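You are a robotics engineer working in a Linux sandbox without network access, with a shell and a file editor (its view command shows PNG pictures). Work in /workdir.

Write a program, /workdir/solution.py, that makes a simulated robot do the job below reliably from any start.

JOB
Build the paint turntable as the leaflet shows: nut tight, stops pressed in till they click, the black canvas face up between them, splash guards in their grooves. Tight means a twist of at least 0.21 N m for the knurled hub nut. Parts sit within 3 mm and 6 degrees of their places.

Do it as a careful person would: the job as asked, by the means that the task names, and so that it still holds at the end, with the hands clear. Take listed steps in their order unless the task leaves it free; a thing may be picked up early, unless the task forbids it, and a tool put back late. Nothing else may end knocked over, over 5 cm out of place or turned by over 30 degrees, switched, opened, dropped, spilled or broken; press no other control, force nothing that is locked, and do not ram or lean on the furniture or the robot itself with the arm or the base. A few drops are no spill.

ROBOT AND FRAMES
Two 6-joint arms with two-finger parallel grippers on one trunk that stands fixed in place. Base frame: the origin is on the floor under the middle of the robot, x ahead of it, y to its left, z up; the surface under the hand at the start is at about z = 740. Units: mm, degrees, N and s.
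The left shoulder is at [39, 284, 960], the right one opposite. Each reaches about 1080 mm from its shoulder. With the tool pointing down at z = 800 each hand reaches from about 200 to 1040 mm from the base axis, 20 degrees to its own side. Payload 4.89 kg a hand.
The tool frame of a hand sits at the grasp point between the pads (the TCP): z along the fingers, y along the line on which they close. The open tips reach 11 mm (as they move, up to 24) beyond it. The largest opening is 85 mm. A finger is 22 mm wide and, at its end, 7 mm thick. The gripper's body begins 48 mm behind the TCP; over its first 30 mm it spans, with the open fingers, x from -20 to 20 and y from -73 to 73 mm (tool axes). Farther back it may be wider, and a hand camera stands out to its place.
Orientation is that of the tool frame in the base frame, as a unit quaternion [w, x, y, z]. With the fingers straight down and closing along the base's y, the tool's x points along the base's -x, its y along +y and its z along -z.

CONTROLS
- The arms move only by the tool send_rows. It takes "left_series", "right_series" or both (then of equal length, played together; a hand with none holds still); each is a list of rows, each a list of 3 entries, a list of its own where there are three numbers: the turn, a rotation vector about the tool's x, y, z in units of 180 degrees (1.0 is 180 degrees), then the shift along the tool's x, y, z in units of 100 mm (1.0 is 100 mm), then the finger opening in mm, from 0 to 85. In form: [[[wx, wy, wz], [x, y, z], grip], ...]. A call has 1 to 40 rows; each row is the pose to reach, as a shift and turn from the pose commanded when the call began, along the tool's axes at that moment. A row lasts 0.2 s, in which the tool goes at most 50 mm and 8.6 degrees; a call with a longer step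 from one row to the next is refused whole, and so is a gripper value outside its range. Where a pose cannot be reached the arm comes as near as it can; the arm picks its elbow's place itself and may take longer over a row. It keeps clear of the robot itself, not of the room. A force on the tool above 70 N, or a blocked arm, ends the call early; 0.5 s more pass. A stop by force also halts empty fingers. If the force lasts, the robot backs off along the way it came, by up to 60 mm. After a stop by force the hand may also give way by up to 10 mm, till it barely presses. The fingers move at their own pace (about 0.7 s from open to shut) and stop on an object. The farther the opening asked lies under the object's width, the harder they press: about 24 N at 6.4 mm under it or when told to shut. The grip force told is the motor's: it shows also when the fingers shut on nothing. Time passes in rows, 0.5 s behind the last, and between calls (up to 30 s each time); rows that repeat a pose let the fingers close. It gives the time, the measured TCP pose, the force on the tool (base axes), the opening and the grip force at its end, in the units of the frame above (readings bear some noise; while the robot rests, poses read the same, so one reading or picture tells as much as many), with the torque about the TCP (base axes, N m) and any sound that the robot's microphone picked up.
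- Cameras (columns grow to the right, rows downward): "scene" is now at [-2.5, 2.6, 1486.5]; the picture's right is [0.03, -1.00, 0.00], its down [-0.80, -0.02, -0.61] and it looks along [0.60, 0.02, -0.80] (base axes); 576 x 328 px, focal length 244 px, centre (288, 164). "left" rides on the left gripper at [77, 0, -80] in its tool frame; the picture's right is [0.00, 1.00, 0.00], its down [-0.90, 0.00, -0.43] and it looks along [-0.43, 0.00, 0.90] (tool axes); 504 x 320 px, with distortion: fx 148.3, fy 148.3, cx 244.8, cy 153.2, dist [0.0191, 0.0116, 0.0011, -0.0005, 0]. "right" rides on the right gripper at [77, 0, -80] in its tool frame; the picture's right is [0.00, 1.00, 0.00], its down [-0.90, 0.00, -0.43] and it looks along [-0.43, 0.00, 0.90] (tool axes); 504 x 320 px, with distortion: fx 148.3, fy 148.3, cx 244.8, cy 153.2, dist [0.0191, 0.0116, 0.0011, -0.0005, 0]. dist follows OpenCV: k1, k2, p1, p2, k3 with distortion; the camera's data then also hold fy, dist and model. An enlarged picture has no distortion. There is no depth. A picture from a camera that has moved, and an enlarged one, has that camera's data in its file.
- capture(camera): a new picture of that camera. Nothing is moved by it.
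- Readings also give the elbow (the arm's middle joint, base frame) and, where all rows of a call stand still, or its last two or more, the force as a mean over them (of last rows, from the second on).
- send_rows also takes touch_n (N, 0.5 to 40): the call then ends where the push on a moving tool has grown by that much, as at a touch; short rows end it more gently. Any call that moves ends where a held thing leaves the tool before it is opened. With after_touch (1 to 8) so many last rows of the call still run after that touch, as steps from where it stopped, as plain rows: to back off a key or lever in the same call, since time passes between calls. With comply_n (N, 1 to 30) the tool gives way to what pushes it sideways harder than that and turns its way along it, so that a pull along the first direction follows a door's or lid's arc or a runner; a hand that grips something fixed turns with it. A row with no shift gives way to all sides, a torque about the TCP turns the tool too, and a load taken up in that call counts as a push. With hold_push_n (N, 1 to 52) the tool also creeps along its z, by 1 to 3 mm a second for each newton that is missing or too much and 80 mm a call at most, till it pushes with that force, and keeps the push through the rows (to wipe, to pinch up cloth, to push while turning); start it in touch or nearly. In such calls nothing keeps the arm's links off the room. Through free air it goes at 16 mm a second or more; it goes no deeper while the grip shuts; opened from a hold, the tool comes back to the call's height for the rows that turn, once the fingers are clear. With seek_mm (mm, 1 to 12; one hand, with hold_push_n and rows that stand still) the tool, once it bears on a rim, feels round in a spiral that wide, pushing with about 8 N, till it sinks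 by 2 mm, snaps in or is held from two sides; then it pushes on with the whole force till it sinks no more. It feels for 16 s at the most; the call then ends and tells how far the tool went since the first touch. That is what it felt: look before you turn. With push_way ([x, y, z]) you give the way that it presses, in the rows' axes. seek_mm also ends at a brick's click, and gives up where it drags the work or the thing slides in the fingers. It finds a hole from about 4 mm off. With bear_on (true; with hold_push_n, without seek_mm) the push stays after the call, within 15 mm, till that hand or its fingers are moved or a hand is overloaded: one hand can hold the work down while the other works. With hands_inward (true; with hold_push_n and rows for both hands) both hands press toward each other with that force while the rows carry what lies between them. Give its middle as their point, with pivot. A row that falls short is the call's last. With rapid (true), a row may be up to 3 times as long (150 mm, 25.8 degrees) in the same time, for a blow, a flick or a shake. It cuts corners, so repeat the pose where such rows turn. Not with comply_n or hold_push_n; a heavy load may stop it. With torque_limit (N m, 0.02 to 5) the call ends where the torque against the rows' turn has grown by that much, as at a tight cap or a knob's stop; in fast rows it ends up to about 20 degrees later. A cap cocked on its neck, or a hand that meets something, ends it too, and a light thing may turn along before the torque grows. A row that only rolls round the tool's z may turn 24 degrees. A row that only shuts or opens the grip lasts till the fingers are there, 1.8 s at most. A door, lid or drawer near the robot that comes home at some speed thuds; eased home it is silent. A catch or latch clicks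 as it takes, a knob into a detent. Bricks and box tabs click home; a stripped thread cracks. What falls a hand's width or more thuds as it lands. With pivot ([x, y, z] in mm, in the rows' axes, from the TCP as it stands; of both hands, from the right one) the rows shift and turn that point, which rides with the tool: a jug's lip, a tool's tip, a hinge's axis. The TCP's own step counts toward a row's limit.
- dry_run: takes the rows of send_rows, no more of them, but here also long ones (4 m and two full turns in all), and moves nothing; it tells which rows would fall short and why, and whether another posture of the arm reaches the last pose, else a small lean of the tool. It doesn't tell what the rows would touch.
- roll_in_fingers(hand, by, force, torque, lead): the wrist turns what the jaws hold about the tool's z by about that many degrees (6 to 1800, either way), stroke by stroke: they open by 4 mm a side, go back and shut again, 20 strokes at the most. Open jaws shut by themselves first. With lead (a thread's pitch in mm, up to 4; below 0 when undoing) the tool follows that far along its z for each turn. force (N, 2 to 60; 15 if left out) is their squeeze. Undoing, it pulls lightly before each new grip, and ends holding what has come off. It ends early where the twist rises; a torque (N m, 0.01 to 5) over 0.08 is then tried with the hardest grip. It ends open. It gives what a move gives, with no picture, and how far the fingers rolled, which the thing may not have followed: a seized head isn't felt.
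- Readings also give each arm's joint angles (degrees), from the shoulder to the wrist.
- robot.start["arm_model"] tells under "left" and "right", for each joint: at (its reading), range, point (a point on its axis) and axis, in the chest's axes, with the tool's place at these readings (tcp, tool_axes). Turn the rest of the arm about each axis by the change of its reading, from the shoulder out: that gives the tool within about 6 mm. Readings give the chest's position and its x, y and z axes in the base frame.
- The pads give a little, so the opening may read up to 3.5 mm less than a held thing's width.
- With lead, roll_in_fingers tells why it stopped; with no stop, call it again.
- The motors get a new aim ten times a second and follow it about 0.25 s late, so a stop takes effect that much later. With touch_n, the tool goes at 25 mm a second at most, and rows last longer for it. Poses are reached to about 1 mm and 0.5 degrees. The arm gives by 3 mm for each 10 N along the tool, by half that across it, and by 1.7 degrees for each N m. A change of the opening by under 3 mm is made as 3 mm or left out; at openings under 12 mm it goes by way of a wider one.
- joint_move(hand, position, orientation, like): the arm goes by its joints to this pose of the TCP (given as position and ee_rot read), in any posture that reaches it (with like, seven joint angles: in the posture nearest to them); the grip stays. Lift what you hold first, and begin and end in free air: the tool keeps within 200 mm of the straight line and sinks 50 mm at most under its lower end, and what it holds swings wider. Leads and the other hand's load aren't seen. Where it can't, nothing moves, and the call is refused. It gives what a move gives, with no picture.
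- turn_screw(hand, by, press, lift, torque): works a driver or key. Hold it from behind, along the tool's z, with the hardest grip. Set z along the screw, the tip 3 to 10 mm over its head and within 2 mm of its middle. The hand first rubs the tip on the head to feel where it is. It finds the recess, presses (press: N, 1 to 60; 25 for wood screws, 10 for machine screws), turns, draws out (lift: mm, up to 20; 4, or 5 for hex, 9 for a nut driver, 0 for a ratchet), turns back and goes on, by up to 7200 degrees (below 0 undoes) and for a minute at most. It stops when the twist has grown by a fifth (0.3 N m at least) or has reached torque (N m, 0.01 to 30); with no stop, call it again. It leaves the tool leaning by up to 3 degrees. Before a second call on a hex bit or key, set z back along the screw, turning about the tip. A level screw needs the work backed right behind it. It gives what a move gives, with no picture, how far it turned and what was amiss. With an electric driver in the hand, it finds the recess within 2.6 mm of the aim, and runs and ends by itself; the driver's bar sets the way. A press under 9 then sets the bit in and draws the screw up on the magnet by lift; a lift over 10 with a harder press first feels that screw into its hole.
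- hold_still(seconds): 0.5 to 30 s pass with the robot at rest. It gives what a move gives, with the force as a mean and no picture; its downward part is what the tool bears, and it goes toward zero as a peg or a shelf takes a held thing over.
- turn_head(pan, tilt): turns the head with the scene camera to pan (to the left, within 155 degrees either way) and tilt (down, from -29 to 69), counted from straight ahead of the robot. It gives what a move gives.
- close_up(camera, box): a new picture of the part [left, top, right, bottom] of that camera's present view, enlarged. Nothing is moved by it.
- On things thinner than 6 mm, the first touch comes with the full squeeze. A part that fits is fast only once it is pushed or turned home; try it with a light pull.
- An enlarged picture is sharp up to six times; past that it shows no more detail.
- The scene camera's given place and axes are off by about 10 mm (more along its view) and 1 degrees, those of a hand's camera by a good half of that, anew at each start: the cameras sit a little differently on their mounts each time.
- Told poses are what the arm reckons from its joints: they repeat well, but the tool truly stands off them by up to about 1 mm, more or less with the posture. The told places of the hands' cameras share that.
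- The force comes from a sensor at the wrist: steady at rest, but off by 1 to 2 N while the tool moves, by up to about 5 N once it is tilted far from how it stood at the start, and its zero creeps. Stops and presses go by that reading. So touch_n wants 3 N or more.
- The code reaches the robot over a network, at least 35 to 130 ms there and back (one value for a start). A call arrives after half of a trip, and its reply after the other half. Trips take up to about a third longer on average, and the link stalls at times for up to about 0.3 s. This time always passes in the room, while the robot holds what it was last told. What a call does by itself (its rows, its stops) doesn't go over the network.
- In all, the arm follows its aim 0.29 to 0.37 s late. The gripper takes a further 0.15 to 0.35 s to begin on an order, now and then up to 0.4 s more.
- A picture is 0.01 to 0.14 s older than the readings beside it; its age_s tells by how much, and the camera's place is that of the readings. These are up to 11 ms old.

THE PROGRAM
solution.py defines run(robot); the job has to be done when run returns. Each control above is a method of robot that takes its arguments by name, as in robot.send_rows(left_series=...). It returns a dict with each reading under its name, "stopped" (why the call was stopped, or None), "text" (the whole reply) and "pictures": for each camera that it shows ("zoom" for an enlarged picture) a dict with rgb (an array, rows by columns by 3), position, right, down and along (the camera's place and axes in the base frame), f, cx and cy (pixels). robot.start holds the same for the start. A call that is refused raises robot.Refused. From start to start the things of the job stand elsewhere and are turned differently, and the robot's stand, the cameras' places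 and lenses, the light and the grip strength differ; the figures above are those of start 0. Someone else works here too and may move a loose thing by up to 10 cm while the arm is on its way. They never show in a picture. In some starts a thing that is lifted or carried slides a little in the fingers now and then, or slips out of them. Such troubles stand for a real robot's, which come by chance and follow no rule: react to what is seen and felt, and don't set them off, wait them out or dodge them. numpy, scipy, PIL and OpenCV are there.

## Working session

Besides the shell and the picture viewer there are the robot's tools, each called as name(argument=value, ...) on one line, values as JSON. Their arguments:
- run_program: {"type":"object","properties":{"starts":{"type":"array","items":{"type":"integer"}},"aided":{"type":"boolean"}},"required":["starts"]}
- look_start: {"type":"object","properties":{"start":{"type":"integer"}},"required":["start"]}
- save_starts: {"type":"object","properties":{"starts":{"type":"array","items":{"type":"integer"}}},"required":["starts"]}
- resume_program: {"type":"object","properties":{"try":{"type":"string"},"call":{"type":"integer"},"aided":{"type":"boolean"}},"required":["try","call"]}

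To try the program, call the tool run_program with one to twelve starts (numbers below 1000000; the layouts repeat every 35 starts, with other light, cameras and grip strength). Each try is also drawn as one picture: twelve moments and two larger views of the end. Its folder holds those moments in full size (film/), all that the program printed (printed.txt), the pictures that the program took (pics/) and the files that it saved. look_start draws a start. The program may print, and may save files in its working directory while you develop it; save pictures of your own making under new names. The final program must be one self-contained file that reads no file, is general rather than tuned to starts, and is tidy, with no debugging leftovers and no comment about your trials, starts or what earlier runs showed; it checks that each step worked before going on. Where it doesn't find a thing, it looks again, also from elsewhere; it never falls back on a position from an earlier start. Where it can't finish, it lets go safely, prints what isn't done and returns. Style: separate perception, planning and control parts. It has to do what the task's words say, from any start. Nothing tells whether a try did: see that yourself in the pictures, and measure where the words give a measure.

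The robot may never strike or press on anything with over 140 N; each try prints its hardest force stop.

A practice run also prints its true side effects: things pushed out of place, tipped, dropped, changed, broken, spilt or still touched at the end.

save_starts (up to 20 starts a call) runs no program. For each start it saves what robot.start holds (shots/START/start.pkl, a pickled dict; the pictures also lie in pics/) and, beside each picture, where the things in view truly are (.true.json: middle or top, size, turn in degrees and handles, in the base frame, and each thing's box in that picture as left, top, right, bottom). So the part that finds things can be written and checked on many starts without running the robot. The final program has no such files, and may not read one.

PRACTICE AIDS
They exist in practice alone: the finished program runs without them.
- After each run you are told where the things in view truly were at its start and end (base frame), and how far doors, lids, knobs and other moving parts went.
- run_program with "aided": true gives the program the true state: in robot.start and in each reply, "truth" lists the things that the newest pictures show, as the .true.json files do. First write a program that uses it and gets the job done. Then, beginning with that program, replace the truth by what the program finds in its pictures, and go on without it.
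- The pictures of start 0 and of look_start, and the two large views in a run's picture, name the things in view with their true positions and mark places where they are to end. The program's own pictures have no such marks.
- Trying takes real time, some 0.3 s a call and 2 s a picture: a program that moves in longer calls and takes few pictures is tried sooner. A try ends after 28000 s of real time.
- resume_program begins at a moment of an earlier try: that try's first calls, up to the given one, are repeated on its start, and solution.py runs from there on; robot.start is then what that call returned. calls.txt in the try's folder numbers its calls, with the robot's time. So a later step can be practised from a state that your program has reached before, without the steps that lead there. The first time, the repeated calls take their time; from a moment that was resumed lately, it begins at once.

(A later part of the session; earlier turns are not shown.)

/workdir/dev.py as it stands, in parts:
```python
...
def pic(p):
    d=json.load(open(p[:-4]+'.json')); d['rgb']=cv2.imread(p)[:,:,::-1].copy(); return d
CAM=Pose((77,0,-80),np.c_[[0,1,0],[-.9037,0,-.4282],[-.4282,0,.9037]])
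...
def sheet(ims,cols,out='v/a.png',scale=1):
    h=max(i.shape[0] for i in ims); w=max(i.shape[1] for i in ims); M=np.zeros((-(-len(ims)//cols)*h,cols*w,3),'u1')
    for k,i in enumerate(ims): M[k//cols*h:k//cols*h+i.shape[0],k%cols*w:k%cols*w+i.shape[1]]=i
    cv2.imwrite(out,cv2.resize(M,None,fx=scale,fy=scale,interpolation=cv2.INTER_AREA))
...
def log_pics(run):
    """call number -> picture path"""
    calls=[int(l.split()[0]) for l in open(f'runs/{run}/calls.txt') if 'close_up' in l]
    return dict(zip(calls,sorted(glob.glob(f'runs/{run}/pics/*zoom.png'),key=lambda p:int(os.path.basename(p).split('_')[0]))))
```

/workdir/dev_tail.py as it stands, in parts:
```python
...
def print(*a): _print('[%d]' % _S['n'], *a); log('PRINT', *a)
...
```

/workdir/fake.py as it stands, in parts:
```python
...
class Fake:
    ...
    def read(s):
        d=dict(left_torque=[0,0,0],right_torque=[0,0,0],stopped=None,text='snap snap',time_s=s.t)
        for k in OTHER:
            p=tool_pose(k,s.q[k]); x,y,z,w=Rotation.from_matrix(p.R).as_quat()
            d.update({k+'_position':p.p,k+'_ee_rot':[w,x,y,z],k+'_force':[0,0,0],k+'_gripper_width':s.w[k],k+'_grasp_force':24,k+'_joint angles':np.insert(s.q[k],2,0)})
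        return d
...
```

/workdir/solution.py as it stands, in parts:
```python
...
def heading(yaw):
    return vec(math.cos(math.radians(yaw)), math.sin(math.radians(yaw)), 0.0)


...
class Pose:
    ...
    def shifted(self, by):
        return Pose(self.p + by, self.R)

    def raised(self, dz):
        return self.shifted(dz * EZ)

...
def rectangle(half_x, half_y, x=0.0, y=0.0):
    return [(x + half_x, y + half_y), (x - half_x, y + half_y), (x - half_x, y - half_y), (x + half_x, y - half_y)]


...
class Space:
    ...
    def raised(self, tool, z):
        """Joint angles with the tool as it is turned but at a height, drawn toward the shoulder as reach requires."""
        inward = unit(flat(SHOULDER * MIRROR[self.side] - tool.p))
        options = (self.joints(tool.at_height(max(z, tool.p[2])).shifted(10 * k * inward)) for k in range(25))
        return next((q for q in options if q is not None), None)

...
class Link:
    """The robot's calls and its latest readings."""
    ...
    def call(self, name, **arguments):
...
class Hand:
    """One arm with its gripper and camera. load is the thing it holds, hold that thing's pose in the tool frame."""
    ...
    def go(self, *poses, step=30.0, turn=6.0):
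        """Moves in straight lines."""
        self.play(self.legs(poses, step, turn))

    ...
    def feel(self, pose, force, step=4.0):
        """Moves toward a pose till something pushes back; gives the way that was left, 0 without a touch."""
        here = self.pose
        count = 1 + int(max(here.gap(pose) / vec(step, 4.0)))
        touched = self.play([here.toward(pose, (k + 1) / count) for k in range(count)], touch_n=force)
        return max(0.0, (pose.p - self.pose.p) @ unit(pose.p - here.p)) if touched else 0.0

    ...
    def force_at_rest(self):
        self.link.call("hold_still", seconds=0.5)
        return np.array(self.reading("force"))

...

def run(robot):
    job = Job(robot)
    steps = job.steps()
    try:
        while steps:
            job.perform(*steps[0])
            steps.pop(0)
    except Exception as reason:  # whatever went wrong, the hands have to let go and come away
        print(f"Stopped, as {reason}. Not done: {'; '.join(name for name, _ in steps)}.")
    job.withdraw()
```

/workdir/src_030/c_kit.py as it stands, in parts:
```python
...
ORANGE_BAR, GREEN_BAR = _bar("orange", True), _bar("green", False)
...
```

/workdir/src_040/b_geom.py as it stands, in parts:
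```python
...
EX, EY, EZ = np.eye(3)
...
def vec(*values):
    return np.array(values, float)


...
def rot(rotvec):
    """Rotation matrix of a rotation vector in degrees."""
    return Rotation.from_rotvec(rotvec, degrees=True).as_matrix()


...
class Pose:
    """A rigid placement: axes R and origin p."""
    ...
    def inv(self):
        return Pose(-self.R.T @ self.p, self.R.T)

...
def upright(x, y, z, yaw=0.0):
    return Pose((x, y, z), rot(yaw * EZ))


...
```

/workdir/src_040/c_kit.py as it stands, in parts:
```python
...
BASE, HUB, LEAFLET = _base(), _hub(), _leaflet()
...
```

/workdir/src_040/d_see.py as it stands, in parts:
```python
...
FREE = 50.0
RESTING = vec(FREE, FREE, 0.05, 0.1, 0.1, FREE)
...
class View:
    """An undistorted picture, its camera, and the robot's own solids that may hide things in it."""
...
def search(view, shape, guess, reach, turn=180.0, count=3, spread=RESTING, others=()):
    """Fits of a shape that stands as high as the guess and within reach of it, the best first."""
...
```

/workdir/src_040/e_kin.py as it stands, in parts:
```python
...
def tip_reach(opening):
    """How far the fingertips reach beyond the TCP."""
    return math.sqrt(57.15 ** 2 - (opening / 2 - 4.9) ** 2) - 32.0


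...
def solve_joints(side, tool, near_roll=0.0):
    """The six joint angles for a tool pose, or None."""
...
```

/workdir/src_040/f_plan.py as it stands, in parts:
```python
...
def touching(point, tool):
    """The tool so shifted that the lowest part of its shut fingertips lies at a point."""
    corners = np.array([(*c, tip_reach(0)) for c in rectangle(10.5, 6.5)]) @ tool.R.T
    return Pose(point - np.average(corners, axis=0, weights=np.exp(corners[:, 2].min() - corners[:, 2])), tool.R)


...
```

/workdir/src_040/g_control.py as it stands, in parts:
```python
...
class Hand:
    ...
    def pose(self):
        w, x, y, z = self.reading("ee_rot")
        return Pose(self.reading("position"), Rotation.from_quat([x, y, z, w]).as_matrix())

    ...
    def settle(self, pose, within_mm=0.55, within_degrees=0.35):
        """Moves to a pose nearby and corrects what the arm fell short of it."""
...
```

run_program(starts=[31,32,33,34])

```text
start 31: the program ran to its end; ended at 1081 s after 427 calls; force stops 0; side effects: none; picture: runs/041_start31/film.png
truly, at the start (base frame, mm): turntable base middle [655.0, -60.0, 783.0], turned 180.0 degrees; wide washer middle [841.0, 71.0, 759.0], turned 180.0 degrees; wide washer middle [841.0, -1.0, 759.0], turned 180.0 degrees; thrust bearing middle [690.0, 120.0, 745.0], turned -172.0 degrees; turntable hub middle [372.0, -40.0, 768.0], turned 94.0 degrees; orange cross arm middle [949.0, -159.0, 747.0], turned -16.0 degrees; green cross arm middle [938.0, -86.0, 747.0], turned 0.0 degrees; black primed canvas middle [975.0, 20.0, 789.0], turned 180.0 degrees; splash guard middle [360.0, -103.0, 793.0], turned 180.0 degrees; splash guard middle [360.0, -138.0, 793.0], turned 180.0 degrees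; splash guard middle [360.0, -173.0, 793.0], turned 180.0 degrees; splash guard middle [360.0, -208.0, 793.0], turned 180.0 degrees; knurled hub nut middle [265.0, -8.0, 747.0], turned -161.0 degrees; canvas stop middle [446.0, 85.0, 761.0], turned 180.0 degrees; canvas stop middle [392.0, 85.0, 761.0], turned 180.0 degrees; canvas stop middle [338.0, 85.0, 761.0], turned 180.0 degrees
truly, at the end (base frame, mm): turntable base middle [655.0, -60.0, 783.0], turned 180.0 degrees; wide washer middle [655.0, -61.0, 809.0], turned -164.0 degrees; thrust bearing middle [655.0, -60.0, 764.0], turned -135.0 degrees; turntable hub middle [655.0, -61.0, 798.0], turned -180.0 degrees; orange cross arm middle [655.0, -61.0, 801.0], turned -88.0 degrees; green cross arm middle [655.0, -61.0, 801.0], turned 1.0 degrees; black primed canvas middle [656.0, -61.0, 827.0], turned -179.0 degrees; splash guard middle [655.0, -183.0, 804.0], turned 180.0 degrees; splash guard middle [533.0, -60.0, 804.0], turned -90.0 degrees; splash guard middle [655.0, 62.0, 804.0], turned 180.0 degrees; splash guard middle [778.0, -61.0, 804.0], turned -90.0 degrees; canvas stop middle [658.0, -142.0, 815.0], turned 77.0 degrees; canvas stop middle [652.0, 20.0, 815.0], turned 79.0 degrees; canvas stop middle [736.0, -60.0, 815.0], turned -179.0 degrees; canvas stop middle [574.0, -62.0, 815.0], turned 167.0 degrees
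orange cross arm: what the left hand held slipped out
orange cross arm: what the left hand held slipped out

start 32: the program ran to its end; ended at 1089 s after 412 calls; force stops 0; side effects: none; picture: runs/041_start32/film.png
truly, at the start (base frame, mm): turntable base middle [654.0, 38.0, 783.0], turned -180.0 degrees; wide washer middle [841.0, 121.0, 759.0], turned 180.0 degrees; wide washer middle [841.0, 49.0, 759.0], turned 180.0 degrees; thrust bearing middle [391.0, 189.0, 745.0], turned 86.0 degrees; turntable hub middle [452.0, 51.0, 768.0], turned 160.0 degrees; orange cross arm middle [1005.0, -66.0, 747.0], turned -20.0 degrees; green cross arm middle [913.0, -161.0, 747.0], turned 174.0 degrees; black primed canvas middle [975.0, 70.0, 789.0], turned 180.0 degrees; splash guard middle [360.0, -53.0, 793.0], turned 180.0 degrees; splash guard middle [360.0, -88.0, 793.0], turned 180.0 degrees; splash guard middle [360.0, -123.0, 793.0], turned 180.0 degrees; splash guard middle [360.0, -158.0, 793.0], turned 180.0 degrees; knurled hub nut middle [367.0, 13.0, 747.0], turned 38.0 degrees; canvas stop middle [446.0, 135.0, 761.0], turned 180.0 degrees; canvas stop middle [392.0, 135.0, 761.0], turned 180.0 degrees; canvas stop middle [338.0, 135.0, 761.0], turned 180.0 degrees
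truly, at the end (base frame, mm): turntable base middle [654.0, 38.0, 783.0], turned -180.0 degrees; wide washer middle [654.0, 37.0, 809.0], turned 92.0 degrees; thrust bearing middle [654.0, 37.0, 764.0], turned 151.0 degrees; turntable hub middle [654.0, 37.0, 798.0], turned 180.0 degrees; orange cross arm middle [654.0, 37.0, 801.0], turned 0.0 degrees; green cross arm middle [654.0, 37.0, 801.0], turned 91.0 degrees; black primed canvas middle [654.0, 38.0, 827.0], turned -179.0 degrees; splash guard middle [656.0, -85.0, 804.0], turned -179.0 degrees; splash guard middle [531.0, 37.0, 804.0], turned -90.0 degrees; splash guard middle [653.0, 160.0, 804.0], turned -180.0 degrees; splash guard middle [776.0, 38.0, 804.0], turned -90.0 degrees; knurled hub nut middle [654.0, 37.0, 817.0], turned 81.0 degrees; canvas stop middle [736.0, 37.0, 815.0], turned 180.0 degrees; canvas stop middle [573.0, 38.0, 815.0], turned 180.0 degrees; canvas stop middle [656.0, -44.0, 815.0], turned 92.0 degrees; canvas stop middle [652.0, 119.0, 815.0], turned 93.0 degrees

start 33: the program ran to its end; ended at 579 s after 204 calls; force stops 0; side effects: none; picture: runs/041_start33/film.png
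truly, at the start (base frame, mm): turntable base middle [705.0, -10.0, 783.0], turned 180.0 degrees; wide washer middle [891.0, 121.0, 759.0], turned 180.0 degrees; wide washer middle [891.0, 49.0, 759.0], turned 180.0 degrees; thrust bearing middle [484.0, 72.0, 745.0], turned -172.0 degrees; turntable hub middle [662.0, 192.0, 768.0], turned 65.0 degrees; orange cross arm middle [962.0, -54.0, 747.0], turned -168.0 degrees; green cross arm middle [1083.0, -214.0, 747.0], turned 3.0 degrees; black primed canvas middle [1025.0, 70.0, 789.0], turned 180.0 degrees; splash guard middle [410.0, -53.0, 793.0], turned 180.0 degrees; splash guard middle [410.0, -88.0, 793.0], turned 180.0 degrees; splash guard middle [410.0, -123.0, 793.0], turned 180.0 degrees; splash guard middle [410.0, -158.0, 793.0], turned 180.0 degrees; knurled hub nut middle [334.0, 52.0, 747.0], turned 151.0 degrees; canvas stop middle [496.0, 135.0, 761.0], turned 180.0 degrees; canvas stop middle [442.0, 135.0, 761.0], turned 180.0 degrees; canvas stop middle [388.0, 135.0, 761.0], turned 180.0 degrees
truly, at the end (base frame, mm): turntable base middle [705.0, -10.0, 783.0], turned 180.0 degrees; wide washer middle [891.0, 121.0, 759.0], turned 180.0 degrees; thrust bearing middle [705.0, -10.0, 764.0], turned -105.0 degrees; turntable hub middle [705.0, -10.0, 798.0], turned 89.0 degrees; orange cross arm middle [704.0, -10.0, 801.0], turned 180.0 degrees; green cross arm middle [1065.0, -184.0, 747.0], turned 0.0 degrees; black primed canvas middle [1025.0, 70.0, 789.0], turned 180.0 degrees; splash guard middle [410.0, -53.0, 793.0], turned 180.0 degrees; splash guard middle [410.0, -88.0, 793.0], turned 180.0 degrees; splash guard middle [410.0, -123.0, 793.0], turned 180.0 degrees; splash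 guard middle [410.0, -158.0, 793.0], turned 180.0 degrees; knurled hub nut middle [334.0, 52.0, 747.0], turned 151.0 degrees; canvas stop middle [496.0, 135.0, 761.0], turned 180.0 degrees; canvas stop middle [442.0, 135.0, 761.0], turned 180.0 degrees; canvas stop middle [388.0, 135.0, 761.0], turned 180.0 degrees; canvas stop middle [334.0, 135.0, 761.0], turned 180.0 degrees
Stopped, as no hand can get at the green cross arm. Not done: lay the green arm across it; lay on the second washer; put on the nut; tighten the nut; put in the stops; press the stops home; lay in the canvas; square the cross to the base; put in the splash guards.

start 34: the program ran to its end; ended at 1154 s after 467 calls; force stops 0; side effects: none; picture: runs/041_start34/film.png
truly, at the start (base frame, mm): turntable base middle [655.0, -10.0, 783.0], turned 180.0 degrees; wide washer middle [841.0, 121.0, 759.0], turned 180.0 degrees; wide washer middle [841.0, 49.0, 759.0], turned 180.0 degrees; thrust bearing middle [351.0, 62.0, 745.0], turned -172.0 degrees; turntable hub middle [461.0, 58.0, 768.0], turned 112.0 degrees; orange cross arm middle [1002.0, -57.0, 747.0], turned 14.0 degrees; green cross arm middle [1003.0, -181.0, 747.0], turned 143.0 degrees; black primed canvas middle [975.0, 70.0, 789.0], turned 180.0 degrees; splash guard middle [360.0, -53.0, 793.0], turned 180.0 degrees; splash guard middle [360.0, -88.0, 793.0], turned 180.0 degrees; splash guard middle [360.0, -123.0, 793.0], turned 180.0 degrees; splash guard middle [360.0, -158.0, 793.0], turned 180.0 degrees; knurled hub nut middle [272.0, 64.0, 747.0], turned -89.0 degrees; canvas stop middle [446.0, 135.0, 761.0], turned 180.0 degrees; canvas stop middle [392.0, 135.0, 761.0], turned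 180.0 degrees; canvas stop middle [338.0, 135.0, 761.0], turned 180.0 degrees
truly, at the end (base frame, mm): turntable base middle [655.0, -10.0, 783.0], turned 180.0 degrees; wide washer middle [655.0, -11.0, 809.0], turned -163.0 degrees; turntable hub middle [655.0, -11.0, 798.0], turned 89.0 degrees; orange cross arm middle [655.0, -11.0, 801.0], turned 1.0 degrees; green cross arm middle [655.0, -11.0, 801.0], turned 91.0 degrees; black primed canvas middle [656.0, -9.0, 827.0], turned -179.0 degrees; splash guard middle [656.0, -133.0, 804.0], turned 180.0 degrees; splash guard middle [533.0, -11.0, 804.0], turned -90.0 degrees; splash guard middle [656.0, 112.0, 804.0], turned 180.0 degrees; splash guard middle [778.0, -11.0, 804.0], turned -90.0 degrees; canvas stop middle [736.0, -9.0, 815.0], turned -179.0 degrees; canvas stop middle [574.0, -12.0, 815.0], turned -178.0 degrees; canvas stop middle [657.0, -92.0, 815.0], turned 91.0 degrees; canvas stop middle [653.0, 71.0, 815.0], turned 91.0 degrees
```

```bash
cd /workdir; sed -n '96,210p' runs/041_start33/calls.txt | awk '{printf "%s %s %s; ", $1,$2,$4}'; echo; ls runs/041_start33/pics/*zoom.png | xargs -n1 basename | tr '\n' ' '; sed -n 200,330p src/h_look.py
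```

```text
96 215.9 send_rows; 97 216.0 close_up; 98 219.2 send_rows; 99 221.3 send_rows; 100 223.5 send_rows; 101 226.3 send_rows; 102 226.4 close_up; 103 228.1 send_rows; 104 228.2 close_up; 105 229.3 send_rows; 106 230.3 send_rows; 107 231.3 send_rows; 108 235.7 send_rows; 109 237.1 send_rows; 110 238.9 send_rows; 111 239.0 close_up; 112 253.3 send_rows; 113 263.1 send_rows; 114 263.2 close_up; 115 264.3 send_rows; 116 269.1 send_rows; 117 275.9 send_rows; 118 277.7 send_rows; 119 277.9 close_up; 120 283.7 send_rows; 121 283.9 close_up; 122 287.7 send_rows; 123 287.8 close_up; 124 291.4 send_rows; 125 291.5 close_up; 126 300.8 send_rows; 127 307.0 send_rows; 128 307.3 close_up; 129 318.7 send_rows; 130 328.4 send_rows; 131 329.4 send_rows; 132 329.5 close_up; 133 330.5 send_rows; 134 335.4 send_rows; 135 342.2 send_rows; 136 344.0 send_rows; 137 344.2 close_up; 138 347.6 send_rows; 139 347.8 close_up; 140 352.0 send_rows; 141 352.1 close_up; 142 355.6 send_rows; 143 355.8 close_up; 144 365.3 send_rows; 145 371.6 send_rows; 146 371.7 close_up; 147 384.4 send_rows; 148 385.4 send_rows; 149 395.4 send_rows; 150 396.4 send_rows; 151 396.6 close_up; 152 397.6 send_rows; 153 402.4 send_rows; 154 409.2 send_rows; 155 411.0 send_rows; 156 411.1 close_up; 157 414.6 send_rows; 158 414.7 close_up; 159 418.7 send_rows; 160 418.9 close_up; 161 422.1 send_rows; 162 422.3 close_up; 163 432.1 send_rows; 164 438.4 send_rows; 165 438.5 close_up; 166 449.6 send_rows; 167 459.3 send_rows; 168 460.3 send_rows; 169 460.5 close_up; 170 461.5 send_rows; 171 466.3 send_rows; 172 473.1 send_rows; 173 474.9 send_rows; 174 475.0 close_up; 175 478.4 send_rows; 176 478.6 close_up; 177 483.4 send_rows; 178 483.6 close_up; 179 487.9 send_rows; 180 488.1 close_up; 181 497.4 send_rows; 182 503.7 send_rows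; 183 503.8 close_up; 184 518.3 send_rows; 185 519.3 send_rows; 186 529.1 send_rows; 187 529.4 close_up; 188 530.5 send_rows; 189 535.2 send_rows; 190 542.0 send_rows; 191 543.8 send_rows; 192 543.9 close_up; 193 547.3 send_rows; 194 547.5 close_up; 195 551.2 send_rows; 196 551.3 close_up; 197 554.7 send_rows; 198 554.9 close_up; 199 564.3 send_rows; 200 565.3 send_rows; 201 571.6 send_rows; 202 571.7 close_up; 203 578.2 send_rows; 204 579.2 send_rows; 
009_zoom.png 012_zoom.png 015_zoom.png 017_zoom.png 020_zoom.png 022_zoom.png 025_zoom.png 030_zoom.png 033_zoom.png 035_zoom.png 038_zoom.png 040_zoom.png 047_zoom.png 050_zoom.png 053_zoom.png 056_zoom.png 058_zoom.png 061_zoom.png 068_zoom.png 070_zoom.png 083_zoom.png 085_zoom.png 091_zoom.png 094_zoom.png 101_zoom.png 103_zoom.png 109_zoom.png 111_zoom.png 119_zoom.png 121_zoom.png 127_zoom.png 129_zoom.png 137_zoom.png 141_zoom.png 147_zoom.png 150_zoom.png 152_zoom.png 154_zoom.png 158_zoom.png 163_zoom.png 169_zoom.png 171_zoom.png 173_zoom.png 176_zoom.png 179_zoom.png 185_zoom.png 191_zoom.png 193_zoom.png 195_zoom.png 197_zoom.png 201_zoom.png 206_zoom.png 211_zoom.png 213_zoom.png 215_zoom.png 218_zoom.png 221_zoom.png 226_zoom.png 231_zoom.png 234_zoom.png 236_zoom.png 238_zoom.png 242_zoom.png         pose = self.sight(hand, thing, marks, reach, turn)
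        if pose:
            self.bench.move(thing, pose)
        return bool(pose)

    def sights_from_above(self, hand, thing, distance, **limits):
        """The poses in which a thing is seen from one side after the other."""
        points = thing.pose(thing.shape.outline)
        for yaw in (0, -70, 70):
            tools = poses_facing(points.mean(axis=0), distance, yaw * MIRROR[hand.side][1])
            try:
                self.rig.move_to_see(hand, tools, thing.pose(thing.shape.spots) + EZ, [thing])
            except NoWay:
                continue
            yield from filter(None, [self.sight(hand, thing, **limits)])

    def update_cross(self, hand):
        """Finds how the cross stands, which turns freely on the spindle."""
        (hub,), (orange,), (green,), (canvas,) = map(self.bench.all, (HUB, ORANGE_BAR, GREEN_BAR, CANVAS))
        guide = canvas if canvas.parent else green
        for _ in range(2):
            for pose in self.sights_from_above(hand, guide, 235, turn=30):
                self.bench.move(hub, pose @ guide.pose.inv() @ hub.pose)
                if guide is green and self.update(hand, orange):
                    self.bench.move(green, pose)
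                return
            self.find_base(hand)
        raise Missing("the cross is not to be seen")

    def confirm(self, hand, thing):
        """Tells whether a thing is seen to lie where it was set down, and notes how.

        A canvas that lies aslant on a stop still shows most of its edges, so more is asked of its fit.
        """
        least = 0.68 if thing.shape is CANVAS else CONFIRMED
        looks = itertools.chain([self.sight(hand, thing, least=least)],
                                self.sights_from_above(hand, thing, 150 + thing.shape.radius, least=least))
        for pose in filter(None, looks):
            if np.all(pose.gap(thing.pose) < vec(3.0, 6.0)):
                self.bench.move(thing, pose)
                return True
        return False

    def find_base(self, hand):
        """Looks for the base from above, after it was not where it had been."""
        base = self.bench.base
        for yaw in (0, -90, 60):
            corners = base.pose(np.array([(*c, POST_TOP + 1) for c in rectangle(125, 125)]))
            self.rig.move_to_see(hand, poses_facing(base.pose.p, 365, yaw), corners)
            others = self.bench.solids([base, *(t for t in self.bench.things if t.rides_on(base))])
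            fit = best(search(self.look(hand, corners, 100), BASE, base.pose, 140, 45, 3, RESTING, others))
            if fit and fit.support > CONFIRMED:
                self.bench.move(base, fit.pose.levelled().at_height(TABLE_Z))
                return
        raise Missing("the base is gone")

    def grounded(self, thing, fit):
        """The pose of a fit, moved along the line of sight onto the table or the plate if it may well lie there."""
        pose, view = fit.pose, fit.match.view
        way = pose(thing.shape.middle) - view.camera.p
        doubt = 4 + np.linalg.norm(way) * max(0.02, view.pixel_size(pose.p) / thing.shape.radius)
        rim = pose(thing.shape.edges[:, :3])
        on_plate = np.abs(self.bench.base.pose.inv()(rim)[:, :2]).max(axis=1) < 134
        gap = (rim[:, 2] - TABLE_Z - PLATE_TOP * on_plate).min()
        if pose.tilt < ASKEW:
            pose, gap = pose.levelled(), pose.p[2] - TABLE_Z - PLATE_TOP * on_plate.any()
        lowered = pose.shifted(gap * way / max(-way[2], 80))
        return lowered if abs(gap) < doubt and self.is_vacant(thing.shape, lowered, thing) else pose

    def resting_poses(self, view, thing, near, reach):
        """Where a view shows a part that was moved or fell, the likeliest first; lying flat is likelier than not."""
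        def is_possible(pose):
            return (self.is_vacant(shape, pose, thing) and self.bench.gap_under(thing, pose) < 8
                    and pose(shape.edges[:, :3])[:, 2].min() > TABLE_Z - 3
                    and not (shape is WASHER and abs(pose.tilt - 90) < 20))

        shape, others = thing.shape, self.bench.solids([thing])
        for fellow in (t for t in self.bench.all(shape) if t is not thing and shape is not GUARD):
            if view.shows(fellow.pose(shape.spots), self.bench.solids([thing, fellow])).any():
                view.disregard(fellow.pose(shape.edges[:, :3]))
        found = [(fit.merit + 0.06, fit.pose.levelled().at_height(TABLE_Z + floor))
                 for floor in {0, PLATE_TOP, STOCK[shape][1]}
                 for fit in self.sightings(view, shape, near, TABLE_Z + floor, reach, thing)]
        found = [(merit, pose) for merit, pose in found if is_possible(pose)]
        if shape not in (GUARD, CANVAS) and all(merit < 0.9 for merit, _ in found):
            found += [(fit.merit, self.grounded(thing, fit)) for floor in (0, PLATE_TOP, 60)
                      for fit in fallen_fits(view, shape, vec(*near[:2], TABLE_Z + floor), reach, others)
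                      if fit.merit > FOUND and fit.shown > 0.4]
        return [pose for _, pose in sorted(found, key=lambda f: -f[0]) if is_possible(pose)]

    def near_views(self, hand, thing):
        """Views of a part from near, each from well aside of the one before, for as long as there are any."""
        middle, rim = thing.pose(thing.shape.middle), thing.pose(thing.shape.outline)
        tools = poses_facing(middle, 160 + thing.shape.radius, 0, 12)
        while True:
            try:
                self.rig.move_to_see(hand, tools, rim + EZ, [thing])
            except NoWay:
                return
            view = self.look_at(hand, rim, 20)
            yield view
            tools = [t for t in tools if unit(middle - t(HAND_CAMERA.p)) @ unit(middle - view.camera.p) < 0.87]

    def examine(self, hand, thing):
        """Looks from near at where a part seems to lie; tells whether two views agree that it does, and notes how."""
        shape, others, views, poses = thing.shape, self.bench.solids([thing]), [], []
        for view in itertools.islice(self.near_views(hand, thing), 3):
            poses += self.resting_poses(view, thing, thing.pose(shape.middle), 35)[:5]
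            if views and not poses:
                break
            fit = best(refine(view, shape, pose, FALLEN, others, 5.0, pose.R, v) for v in views for pose in poses)
            if fit and fit.merit > CONFIRMED and self.is_vacant(shape, self.bench.settled(thing, fit.pose), thing):
                thing.pose = self.bench.settled(thing, fit.pose)
                return True
            views.append(view)
        return False

    def find_again(self, hand, thing):
        """Looks for a part round its last place, then all over the bench."""
        last, thing.parent, hand.grip = thing.pose, None, 85.0

        def views():
            for yaw in (0, -90, 90):
                yield from self.view_table(hand, last.at_height(TABLE_Z).p, yaw, (140, 150), [thing])
            yield from self.bench_views(hand)

        for view, point in views():
            tried = []
            for pose in self.resting_poses(view, thing, point, 280):
                if len(tried) < 2 and all(pose.gap(other)[0] > 40 for other in tried):
                    thing.pose = pose
```

View /workdir/runs/041_start33/film.png

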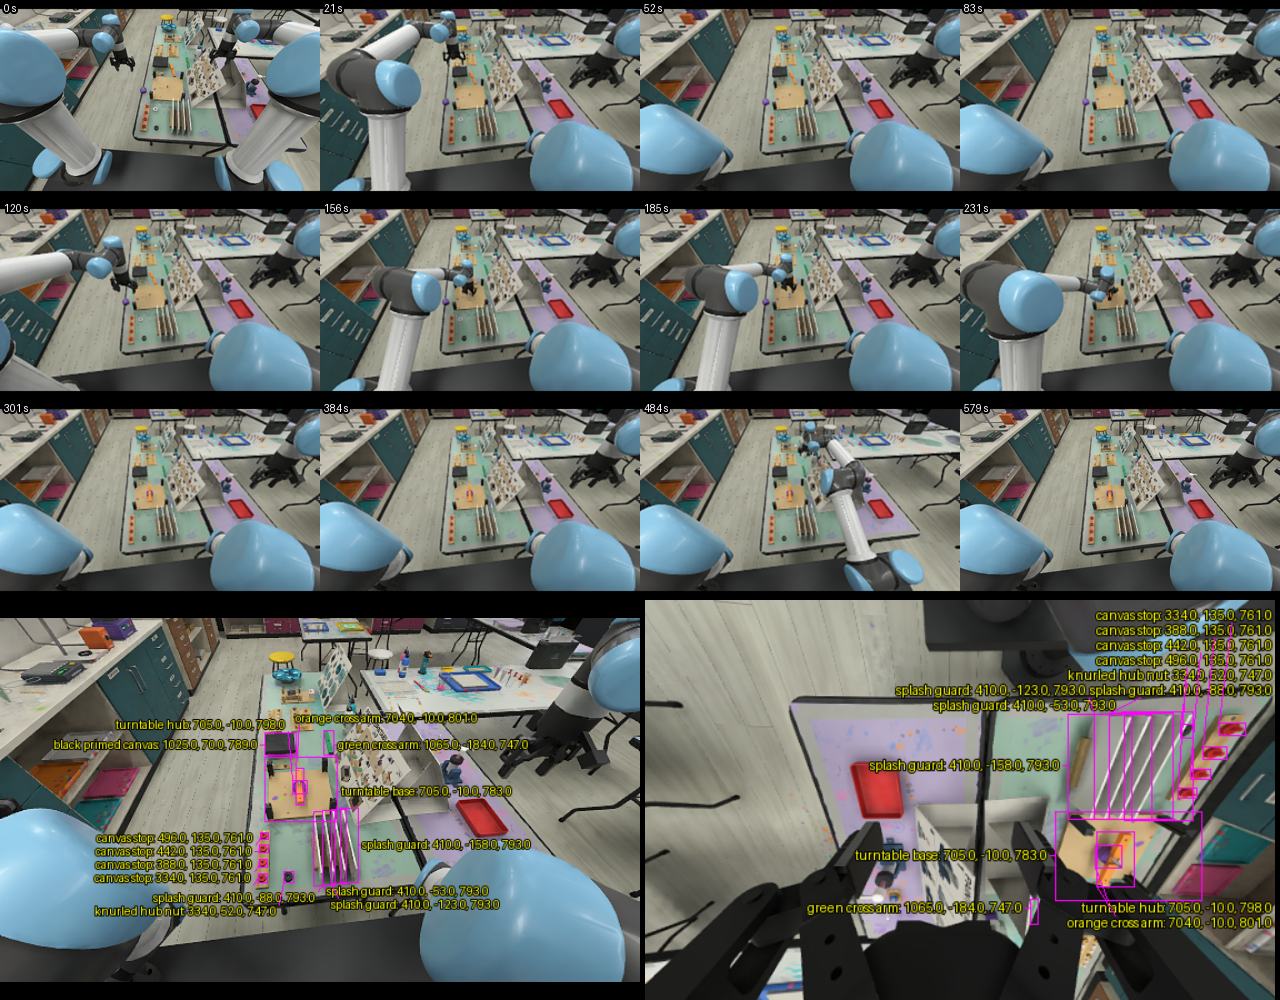

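save_starts(starts=[28,29,30,31,32,33,34])

```text
shots/28: start.pkl, pics/000_scene.true.json, pics/000_right.true.json, pics/000_left.true.json
shots/29: start.pkl, pics/000_scene.true.json, pics/000_right.true.json, pics/000_left.true.json
shots/30: start.pkl, pics/000_scene.true.json, pics/000_right.true.json, pics/000_left.true.json
shots/31: start.pkl, pics/000_scene.true.json, pics/000_right.true.json, pics/000_left.true.json
shots/32: start.pkl, pics/000_scene.true.json, pics/000_right.true.json, pics/000_left.true.json
shots/33: start.pkl, pics/000_scene.true.json, pics/000_right.true.json, pics/000_left.true.json
shots/34: start.pkl, pics/000_scene.true.json, pics/000_right.true.json, pics/000_left.true.json
```

```bash
cd /workdir; cat > t62.py <<'E'
exec(open('t7.py').read().split("\nif __name__")[0])
run='041_start33'; L=log_pics(run)
ims=[]
for c in (114,119,132,137,151,156,169,174,187,192):
    v=View(pic(L[c])); tool=v.told@CAM.inv()
    f=max(search(v,GREEN_BAR,upright(1075,-200,740,2),60,20,2,RESTING,[]),key=lambda f:f.merit,default=None)
    q=solve_joints('right',tool)
    print(c,tool.p,tool.R[:,2],tool.R[:,1],q, '| bar',(f.pose.p,round(f.pose.yaw,1),round(f.merit,2), 'tip in bar',f.pose.inv()(tool(tip_reach(0)*EZ))) if f else None)
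    ims.append(cv2.imread(L[c]))
sheet(ims,4,scale=.7)
v=View(pic(L[sorted(L)[6]])); f=max(search(v,LEAFLET,upright(707,-202,740),80,8,3,vec(FREE,FREE,2,.7,.7,FREE),[]),key=lambda f:f.merit); print(f.pose.p,f.pose.yaw,f.merit)
E
python3 t62.py
```

```text
114 [ 979.28 -210.97  813.94] [ 0.35 -0.61 -0.71] [ 0.74 -0.28  0.61] [ 14.69  78.93  23.12 116.78 132.93 128.89] | bar (array([1076.12, -210.02,  739.99]), 3.1, 0.38, 'tip in bar', array([-88.79, -11.36,  56.3 ]))
119 [906.89 -80.46 810.06] [ 0.35 -0.62 -0.7 ] [ 0.74 -0.28  0.61] [ 24.19  76.97  25.47 107.54 135.07 142.48] | bar (array([1064.6 , -171.94,  740.  ]), -0.0, 0.53, 'tip in bar', array([-149.05,   75.99,   52.56]))
132 [ 970.67 -173.94  815.79] [ 0.36 -0.5  -0.79] [0.85 0.52 0.06] [ 15.47  75.9   26.33 117.33 125.28  70.71] | bar (array([1055.01, -181.42,  739.99]), 0.1, 0.36, 'tip in bar', array([-75.33,  -4.74,  56.25]))
137 [895.33 -44.96 813.47] [ 0.36 -0.5  -0.79] [0.85 0.52 0.06] [ 24.93  73.28  30.45 112.34 127.12  81.62] | bar (array([1094.17, -170.24,  739.99]), 0.2, np.float32(0.32), 'tip in bar', array([-189.42,  113.61,   53.57]))
151 [ 970.53 -174.68  815.74] [ 0.36 -0.49 -0.79] [0.85 0.52 0.07] [ 15.36  75.34  27.59 118.57 124.96  70.48] | bar (array([1055.24, -181.6 ,  739.99]), 0.1, 0.35, 'tip in bar', array([-75.54,  -5.19,  56.19]))
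156 [895.73 -45.6  813.43] [ 0.36 -0.5  -0.79] [0.85 0.52 0.06] [ 24.94  73.36  30.38 112.36 127.38  81.96] | bar (array([1055.36, -158.56,  740.  ]), -12.9, 0.3, 'tip in bar', array([-169.14,   64.41,   53.87]))
169 [ 970.18 -174.53  816.48] [ 0.36 -0.5  -0.79] [0.85 0.52 0.06] [ 15.45  75.65  26.78 117.57 125.3   70.51] | bar (array([1055.61, -181.9 ,  739.99]), 0.0, 0.34, 'tip in bar', array([-76.39,  -4.99,  56.95]))
174 [896.32 -45.57 812.95] [ 0.36 -0.49 -0.79] [0.85 0.52 0.07] [ 24.83  73.4   30.2  112.24 126.91  82.04] | bar (array([1091.58, -169.42,  740.  ]), 0.4, np.float32(0.32), 'tip in bar', array([-185.51,  112.79,   53.13]))
187 [ 970.5  -175.05  814.86] [ 0.36 -0.5  -0.78] [0.85 0.52 0.06] [ 15.48  75.77  26.96 118.09 125.63  70.65] | bar (array([1054.58, -181.78,  739.99]), 0.0, 0.37, 'tip in bar', array([-74.99,  -5.6 ,  55.4 ]))
192 [895.29 -45.1  813.06] [ 0.36 -0.5  -0.79] [0.85 0.52 0.06] [ 24.89  73.32  30.31 112.11 126.95  82.12] | bar (array([1090.84, -169.94,  740.  ]), 0.4, np.float32(0.32), 'tip in bar', array([-185.85,  113.72,   53.24]))
[ 704.63 -156.    741.03] 2.320101654280257 0.7134430115073054
```

View /workdir/v/a.png

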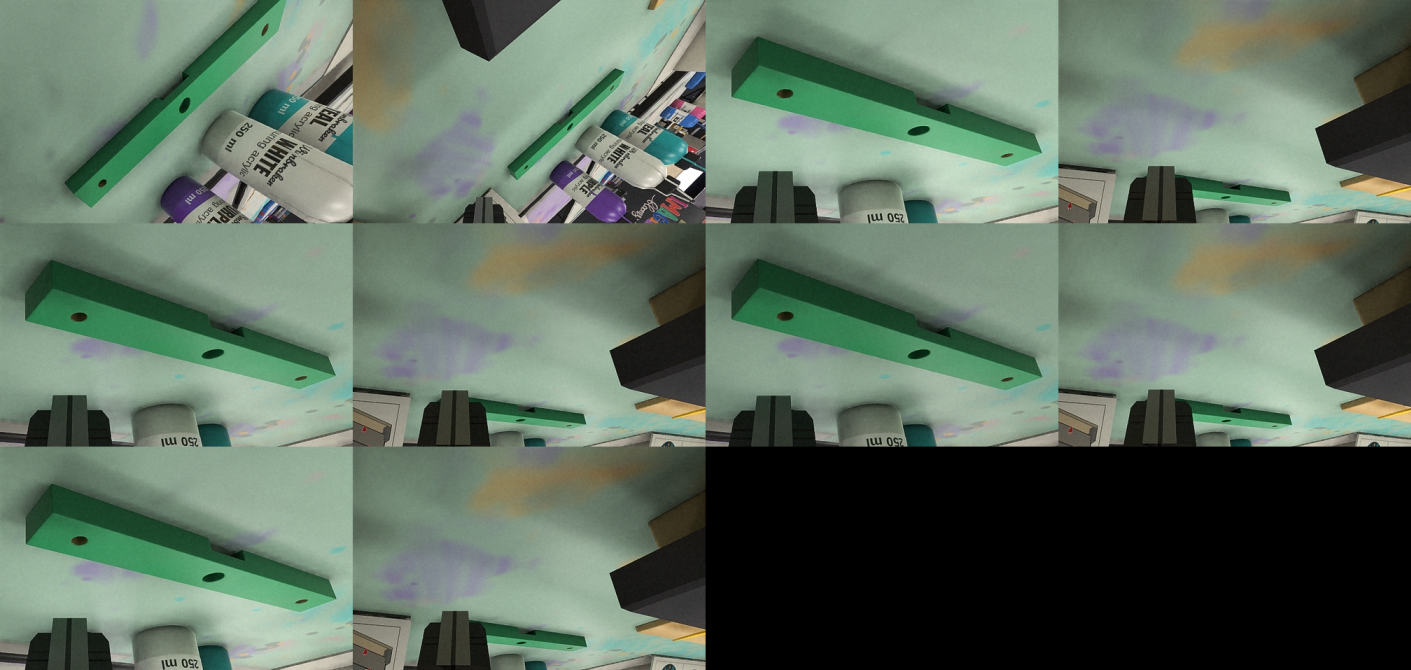

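```bash
cd /workdir; cat mk.py; cat > x_drag.py <<'E'

def run(robot):
    np.set_printoptions(precision=2, suppress=True, linewidth=170)
    link = Link.__new__(Link); link.robot, link.readings, link.clicks = robot, dict(robot.start), 0
    r = link.call("capture", camera="right"); r = link.call("hold_still", seconds=0.5)
    hand = Hand.__new__(Hand); hand.link, hand.side, hand.grip, hand.load = link, "right", 0.0, None
    def low(p):
        c = p(np.array([(*c, tip_reach(0)) for c in rectangle(11, 7)])); return c[np.argsort(c[:, 2])[:2]].ravel()
    def show(tag):
        f = hand.force_at_rest(); r = link.call("capture", camera="right")
        t = [(t["centre"], t["yaw"], t.get("tilt")) for t in r.get("truth", []) if "green" in t["name"]]
        print(tag, "p", hand.pose.p, "low", low(hand.pose), "f", f - zero, t)
    zero = 0; show("hover"); zero = hand.force_at_rest()
    tool = hand.pose.raised(-35)
    print("feel", hand.feel(tool.raised(-4), 3.0, 2.0), link.readings["text"][:200]); show("touch")
    pressed = hand.pose.raised(-1.8); hand.go(pressed); show("pressed")
    way = heading(120)
    for k in range(1, 5):
        hand.go(pressed.shifted(5 * k * way), step=8); show("drag %d" % (5 * k))
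    hand.go(hand.pose.raised(35), step=12); show("up")
E
cat > mkx.sh <<'E'
cp sol_040.py /tmp/base.py; python3 - "$1" <<'P'
import sys
s=open('/tmp/base.py').read(); i=s.index('\ndef run(robot):'); open('solution.py','w').write(s[:i]+open(sys.argv[1]).read())
P
E
sh mkx.sh x_drag.py; tail -5 solution.py
```

```text
"""mk.py [final] | [state.json] [last_step] [extra.py]"""
import sys,os,json
src=''.join(open('src/'+f).read() for f in sorted(os.listdir('src')) if f.endswith('.py'))
a=sys.argv[1:]
if 'final' not in a:
    st=[x for x in a if x.endswith('.json')]; last=[int(x) for x in a if x.isdigit()]; ex=[x for x in a if x.endswith('.py')]
    R=json.load(open(st[0])) if st else None
    src+='\nRESUME = %r\nLAST = %d\n'%(R,last[0] if last else 99)+open('dev_tail.py').read()+''.join(open(x).read() for x in ex)
    if R: print('resume at call',R['n'],'step',R['step'])
open('solution.py','w').write(src); compile(src,'solution.py','exec')
    pressed = hand.pose.raised(-1.8); hand.go(pressed); show("pressed")
    way = heading(120)
    for k in range(1, 5):
        hand.go(pressed.shifted(5 * k * way), step=8); show("drag %d" % (5 * k))
    hand.go(hand.pose.raised(35), step=12); show("up")
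```

resume_program(try="041_start33", call=133, aided=true)

```text
start 33: the program ran to its end; ended at 356 s after 26 calls; force stops 0; side effects: none; picture: runs/043_start33/film.png
truly, at the start (base frame, mm): turntable base middle [705.0, -10.0, 783.0], turned 180.0 degrees; wide washer middle [891.0, 121.0, 759.0], turned 180.0 degrees; wide washer middle [891.0, 49.0, 759.0], turned 180.0 degrees; thrust bearing middle [484.0, 72.0, 745.0], turned -172.0 degrees; turntable hub middle [662.0, 192.0, 768.0], turned 65.0 degrees; orange cross arm middle [962.0, -54.0, 747.0], turned -168.0 degrees; green cross arm middle [1083.0, -214.0, 747.0], turned 3.0 degrees; black primed canvas middle [1025.0, 70.0, 789.0], turned 180.0 degrees; splash guard middle [410.0, -53.0, 793.0], turned 180.0 degrees; splash guard middle [410.0, -88.0, 793.0], turned 180.0 degrees; splash guard middle [410.0, -123.0, 793.0], turned 180.0 degrees; splash guard middle [410.0, -158.0, 793.0], turned 180.0 degrees; knurled hub nut middle [334.0, 52.0, 747.0], turned 151.0 degrees; canvas stop middle [496.0, 135.0, 761.0], turned 180.0 degrees; canvas stop middle [442.0, 135.0, 761.0], turned 180.0 degrees; canvas stop middle [388.0, 135.0, 761.0], turned 180.0 degrees
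truly, at the end (base frame, mm): turntable base middle [705.0, -10.0, 783.0], turned 180.0 degrees; wide washer middle [891.0, 121.0, 759.0], turned 180.0 degrees; thrust bearing middle [705.0, -10.0, 764.0], turned -105.0 degrees; turntable hub middle [705.0, -10.0, 798.0], turned 89.0 degrees; orange cross arm middle [704.0, -10.0, 801.0], turned 180.0 degrees; green cross arm middle [1067.0, -183.0, 747.0], turned 2.0 degrees; black primed canvas middle [1025.0, 70.0, 789.0], turned 180.0 degrees; splash guard middle [410.0, -53.0, 793.0], turned 180.0 degrees; splash guard middle [410.0, -88.0, 793.0], turned 180.0 degrees; splash guard middle [410.0, -123.0, 793.0], turned 180.0 degrees; splash guard middle [410.0, -158.0, 793.0], turned 180.0 degrees; knurled hub nut middle [334.0, 52.0, 747.0], turned 151.0 degrees; canvas stop middle [496.0, 135.0, 761.0], turned 180.0 degrees; canvas stop middle [442.0, 135.0, 761.0], turned 180.0 degrees; canvas stop middle [388.0, 135.0, 761.0], turned 180.0 degrees; canvas stop middle [334.0, 135.0, 761.0], turned 180.0 degrees
hover p [ 969.2 -174.8  815.4] low [ 968.23 -183.28  788.58  980.19 -176.07  789.52] f [ 0.2 -0.8  1.9] [([1065.0, -184.0, 747.0], 0.0, 0)]
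feel 3.1000000000000227 time_s: 339.1
left_position: [341.4, 580.8, 1098.0]
left_ee_rot: [0.0, 0.002, 1.0, -0.002]
left_force: [0.6, -0.1, 0.0]
left_torque: [0.02, 0.09, -0.02]
left_gripper_width: 35.2
left_grasp_force: 0.0

touch p [ 968.9 -174.9  779.5] low [ 967.93 -183.38  752.68  979.89 -176.17  753.62] f [-0.3  0.3 -0.1] [([1065.0, -184.0, 747.0], 0.0, 0)]
pressed p [ 968.9 -174.9  779.5] low [ 968.01 -183.38  752.68  979.95 -176.14  753.65] f [-1.1 -0.2  2.9] [([1065.0, -184.0, 747.0], 0.0, 0)]
drag 5 p [ 967.5 -171.   779.5] low [ 966.54 -179.55  752.7   978.5  -172.34  753.63] f [ 2.8 -2.2  4.2] [([1065.0, -184.0, 747.0], 0.0, 0)]
drag 10 p [ 964.1 -166.9  779.5] low [ 963.19 -175.48  752.71  975.16 -168.27  753.66] f [ 4.4 -2.9  7. ] [([1065.0, -184.0, 747.0], 0.0, 0)]
drag 15 p [ 960.3 -160.7  772.6] low [ 959.01 -168.92  745.72  970.99 -161.73  746.59] f [ 0.7 -0.4 -0.8] [([1067.0, -183.0, 747.0], 2.0, 0)]
drag 20 p [ 958.8 -157.3  777.3] low [ 957.88 -165.81  750.49  969.84 -158.6   751.45] f [ 0.9  0.3 -1.2] [([1067.0, -183.0, 747.0], 2.0, 0)]
up p [ 958.8 -157.5  812.5] low [ 957.88 -166.01  785.69  969.84 -158.8   786.65] f [ 0.3  0.2 -1.2] [([1067.0, -183.0, 747.0], 2.0, 0)]
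```

```bash
cd /workdir; cat > x_drag.py <<'E'

def run(robot):
    np.set_printoptions(precision=1, suppress=True, linewidth=170)
    link = Link.__new__(Link); link.robot, link.readings, link.clicks = robot, dict(robot.start), 0
    r = link.call("hold_still", seconds=0.5)
    hand = Hand.__new__(Hand); hand.link, hand.side, hand.grip, hand.load = link, "right", 0.0, None
    def bar():
        r = link.call("capture", camera="right")
        t = [t for t in r.get("truth", []) if "green" in t["name"]][0]
        return upright(*t["centre"][:2], 740, t["yaw"]), t["tilt"]
    first = hand.pose
    for roll, err, ang, length in ((40, (0, 0), 130, 15), (40, (2, 1), 150, 15), (-40, (0, 0), 130, 15), (-40, (-2, -1), 170, 15),
                           (40, (-1, 2.5), 150, 15), (40, (1.5, -2.5), 130, 15), (40, (3, 2), 150, 15), (25, (0, 0), 100, 60)):
        b, _ = bar()
        turn = first @ Pose((0, 0, 0), rot(roll * EZ))
        tool = touching(b((-82, 0, 14)) + vec(*err, 0), turn)
        hand.go(tool.raised(30)); hand.settle(tool.raised(8))
        zero = hand.force_at_rest()
        left = hand.feel(tool.raised(-7), 3.0, 1.5); z0 = hand.pose.p[2] - tool.p[2]
        pressed = hand.pose.raised(-1.8); way = length * heading(ang)
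        hand.go(pressed, pressed.shifted(way), step=8)
        f = hand.force_at_rest() - zero; z1 = hand.pose.p[2] - tool.p[2]
        hand.go(hand.pose.raised(30), step=12)
        c, tilt = bar()
        print(roll, err, "slopes", np.round(tool.R[2] * 100), "touch at %.1f end %.1f" % (z0, z1), "f", f, "way", way[:2], "hole moved", (c((-82, 0, 14)) - b((-82, 0, 14)))[:2], "bar", c.p[:2], round(c.yaw), tilt)
E
sh mkx.sh x_drag.py
```

```text
(no output)
```

resume_program(try="041_start33", call=133, aided=true)

```text
start 33: the program ran to its end; ended at 432 s after 76 calls; force stops 0; side effects: none; picture: runs/044_start33/film.png
truly, at the start (base frame, mm): turntable base middle [705.0, -10.0, 783.0], turned 180.0 degrees; wide washer middle [891.0, 121.0, 759.0], turned 180.0 degrees; wide washer middle [891.0, 49.0, 759.0], turned 180.0 degrees; thrust bearing middle [484.0, 72.0, 745.0], turned -172.0 degrees; turntable hub middle [662.0, 192.0, 768.0], turned 65.0 degrees; orange cross arm middle [962.0, -54.0, 747.0], turned -168.0 degrees; green cross arm middle [1083.0, -214.0, 747.0], turned 3.0 degrees; black primed canvas middle [1025.0, 70.0, 789.0], turned 180.0 degrees; splash guard middle [410.0, -53.0, 793.0], turned 180.0 degrees; splash guard middle [410.0, -88.0, 793.0], turned 180.0 degrees; splash guard middle [410.0, -123.0, 793.0], turned 180.0 degrees; splash guard middle [410.0, -158.0, 793.0], turned 180.0 degrees; knurled hub nut middle [334.0, 52.0, 747.0], turned 151.0 degrees; canvas stop middle [496.0, 135.0, 761.0], turned 180.0 degrees; canvas stop middle [442.0, 135.0, 761.0], turned 180.0 degrees; canvas stop middle [388.0, 135.0, 761.0], turned 180.0 degrees
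truly, at the end (base frame, mm): turntable base middle [705.0, -11.0, 783.0], turned 180.0 degrees; turntable hub middle [705.0, -10.0, 798.0], turned 89.0 degrees; orange cross arm middle [704.0, -10.0, 801.0], turned 179.0 degrees; green cross arm middle [965.0, -114.0, 747.0], turned -30.0 degrees; black primed canvas middle [1025.0, 70.0, 789.0], turned 180.0 degrees; splash guard middle [410.0, -53.0, 793.0], turned 180.0 degrees; splash guard middle [410.0, -88.0, 793.0], turned 180.0 degrees; splash guard middle [410.0, -123.0, 793.0], turned 180.0 degrees; splash guard middle [410.0, -158.0, 793.0], turned 180.0 degrees; knurled hub nut middle [334.0, 52.0, 747.0], turned 151.0 degrees; canvas stop middle [496.0, 135.0, 761.0], turned 180.0 degrees; canvas stop middle [442.0, 135.0, 761.0], turned 180.0 degrees; canvas stop middle [388.0, 135.0, 761.0], turned 180.0 degrees; canvas stop middle [334.0, 135.0, 761.0], turned 180.0 degrees; leaflet middle [730.0, -293.0, 873.0], turned -176.0 degrees; paint bottle middle [1070.0, -340.0, 833.0], turned 165.0 degrees
40 (0, 0) slopes [-43.  45. -78.] touch at -3.4 end -3.8 f [ 0.4 -0.6  2.5] way [-9.6 11.5] hole moved [-8.8  9.7] bar [1056. -180.] -4 0
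40 (2, 1) slopes [-43.  45. -78.] touch at -2.0 end -3.7 f [ 0.5 -0.7  0.2] way [-13.    7.5] hole moved [-9.8  7.9] bar [1046. -175.] -6 0
-40 (0, 0) slopes [-52. -34. -78.] touch at -2.5 end -3.2 f [ 0.2 -0.5  2.8] way [-9.6 11.5] hole moved [-9.4  9.3] bar [1036. -170.] -9 0
-40 (-2, -1) slopes [-52. -34. -78.] touch at -1.4 end -1.7 f [1.9 0.4 2.6] way [-14.8   2.6] hole moved [-16.   2.] bar [1020. -168.] -9 0
40 (-1, 2.5) slopes [-43.  45. -78.] touch at -2.9 end -4.0 f [ 1.3 -0.3  2.2] way [-13.    7.5] hole moved [-13.5   8.8] bar [1006. -162.] -11 0
40 (1.5, -2.5) slopes [-43.  45. -78.] touch at -2.3 end -4.0 f [ 0.  -0.3  0.3] way [-9.6 11.5] hole moved [-7.7  7.4] bar [ 998. -156.] -12 0
40 (3, 2) slopes [-43.  45. -78.] touch at -1.8 end -1.9 f [ 1.4 -1.4  3.4] way [-13.    7.5] hole moved [-13.   8.] bar [ 985. -148.] -12 0
25 (0, 0) slopes [-53.  32. -78.] touch at -1.5 end -2.2 f [-0.2 -1.4  0.8] way [-10.4  59.1] hole moved [-10.8  58. ] bar [ 965. -114.] -30 0
```

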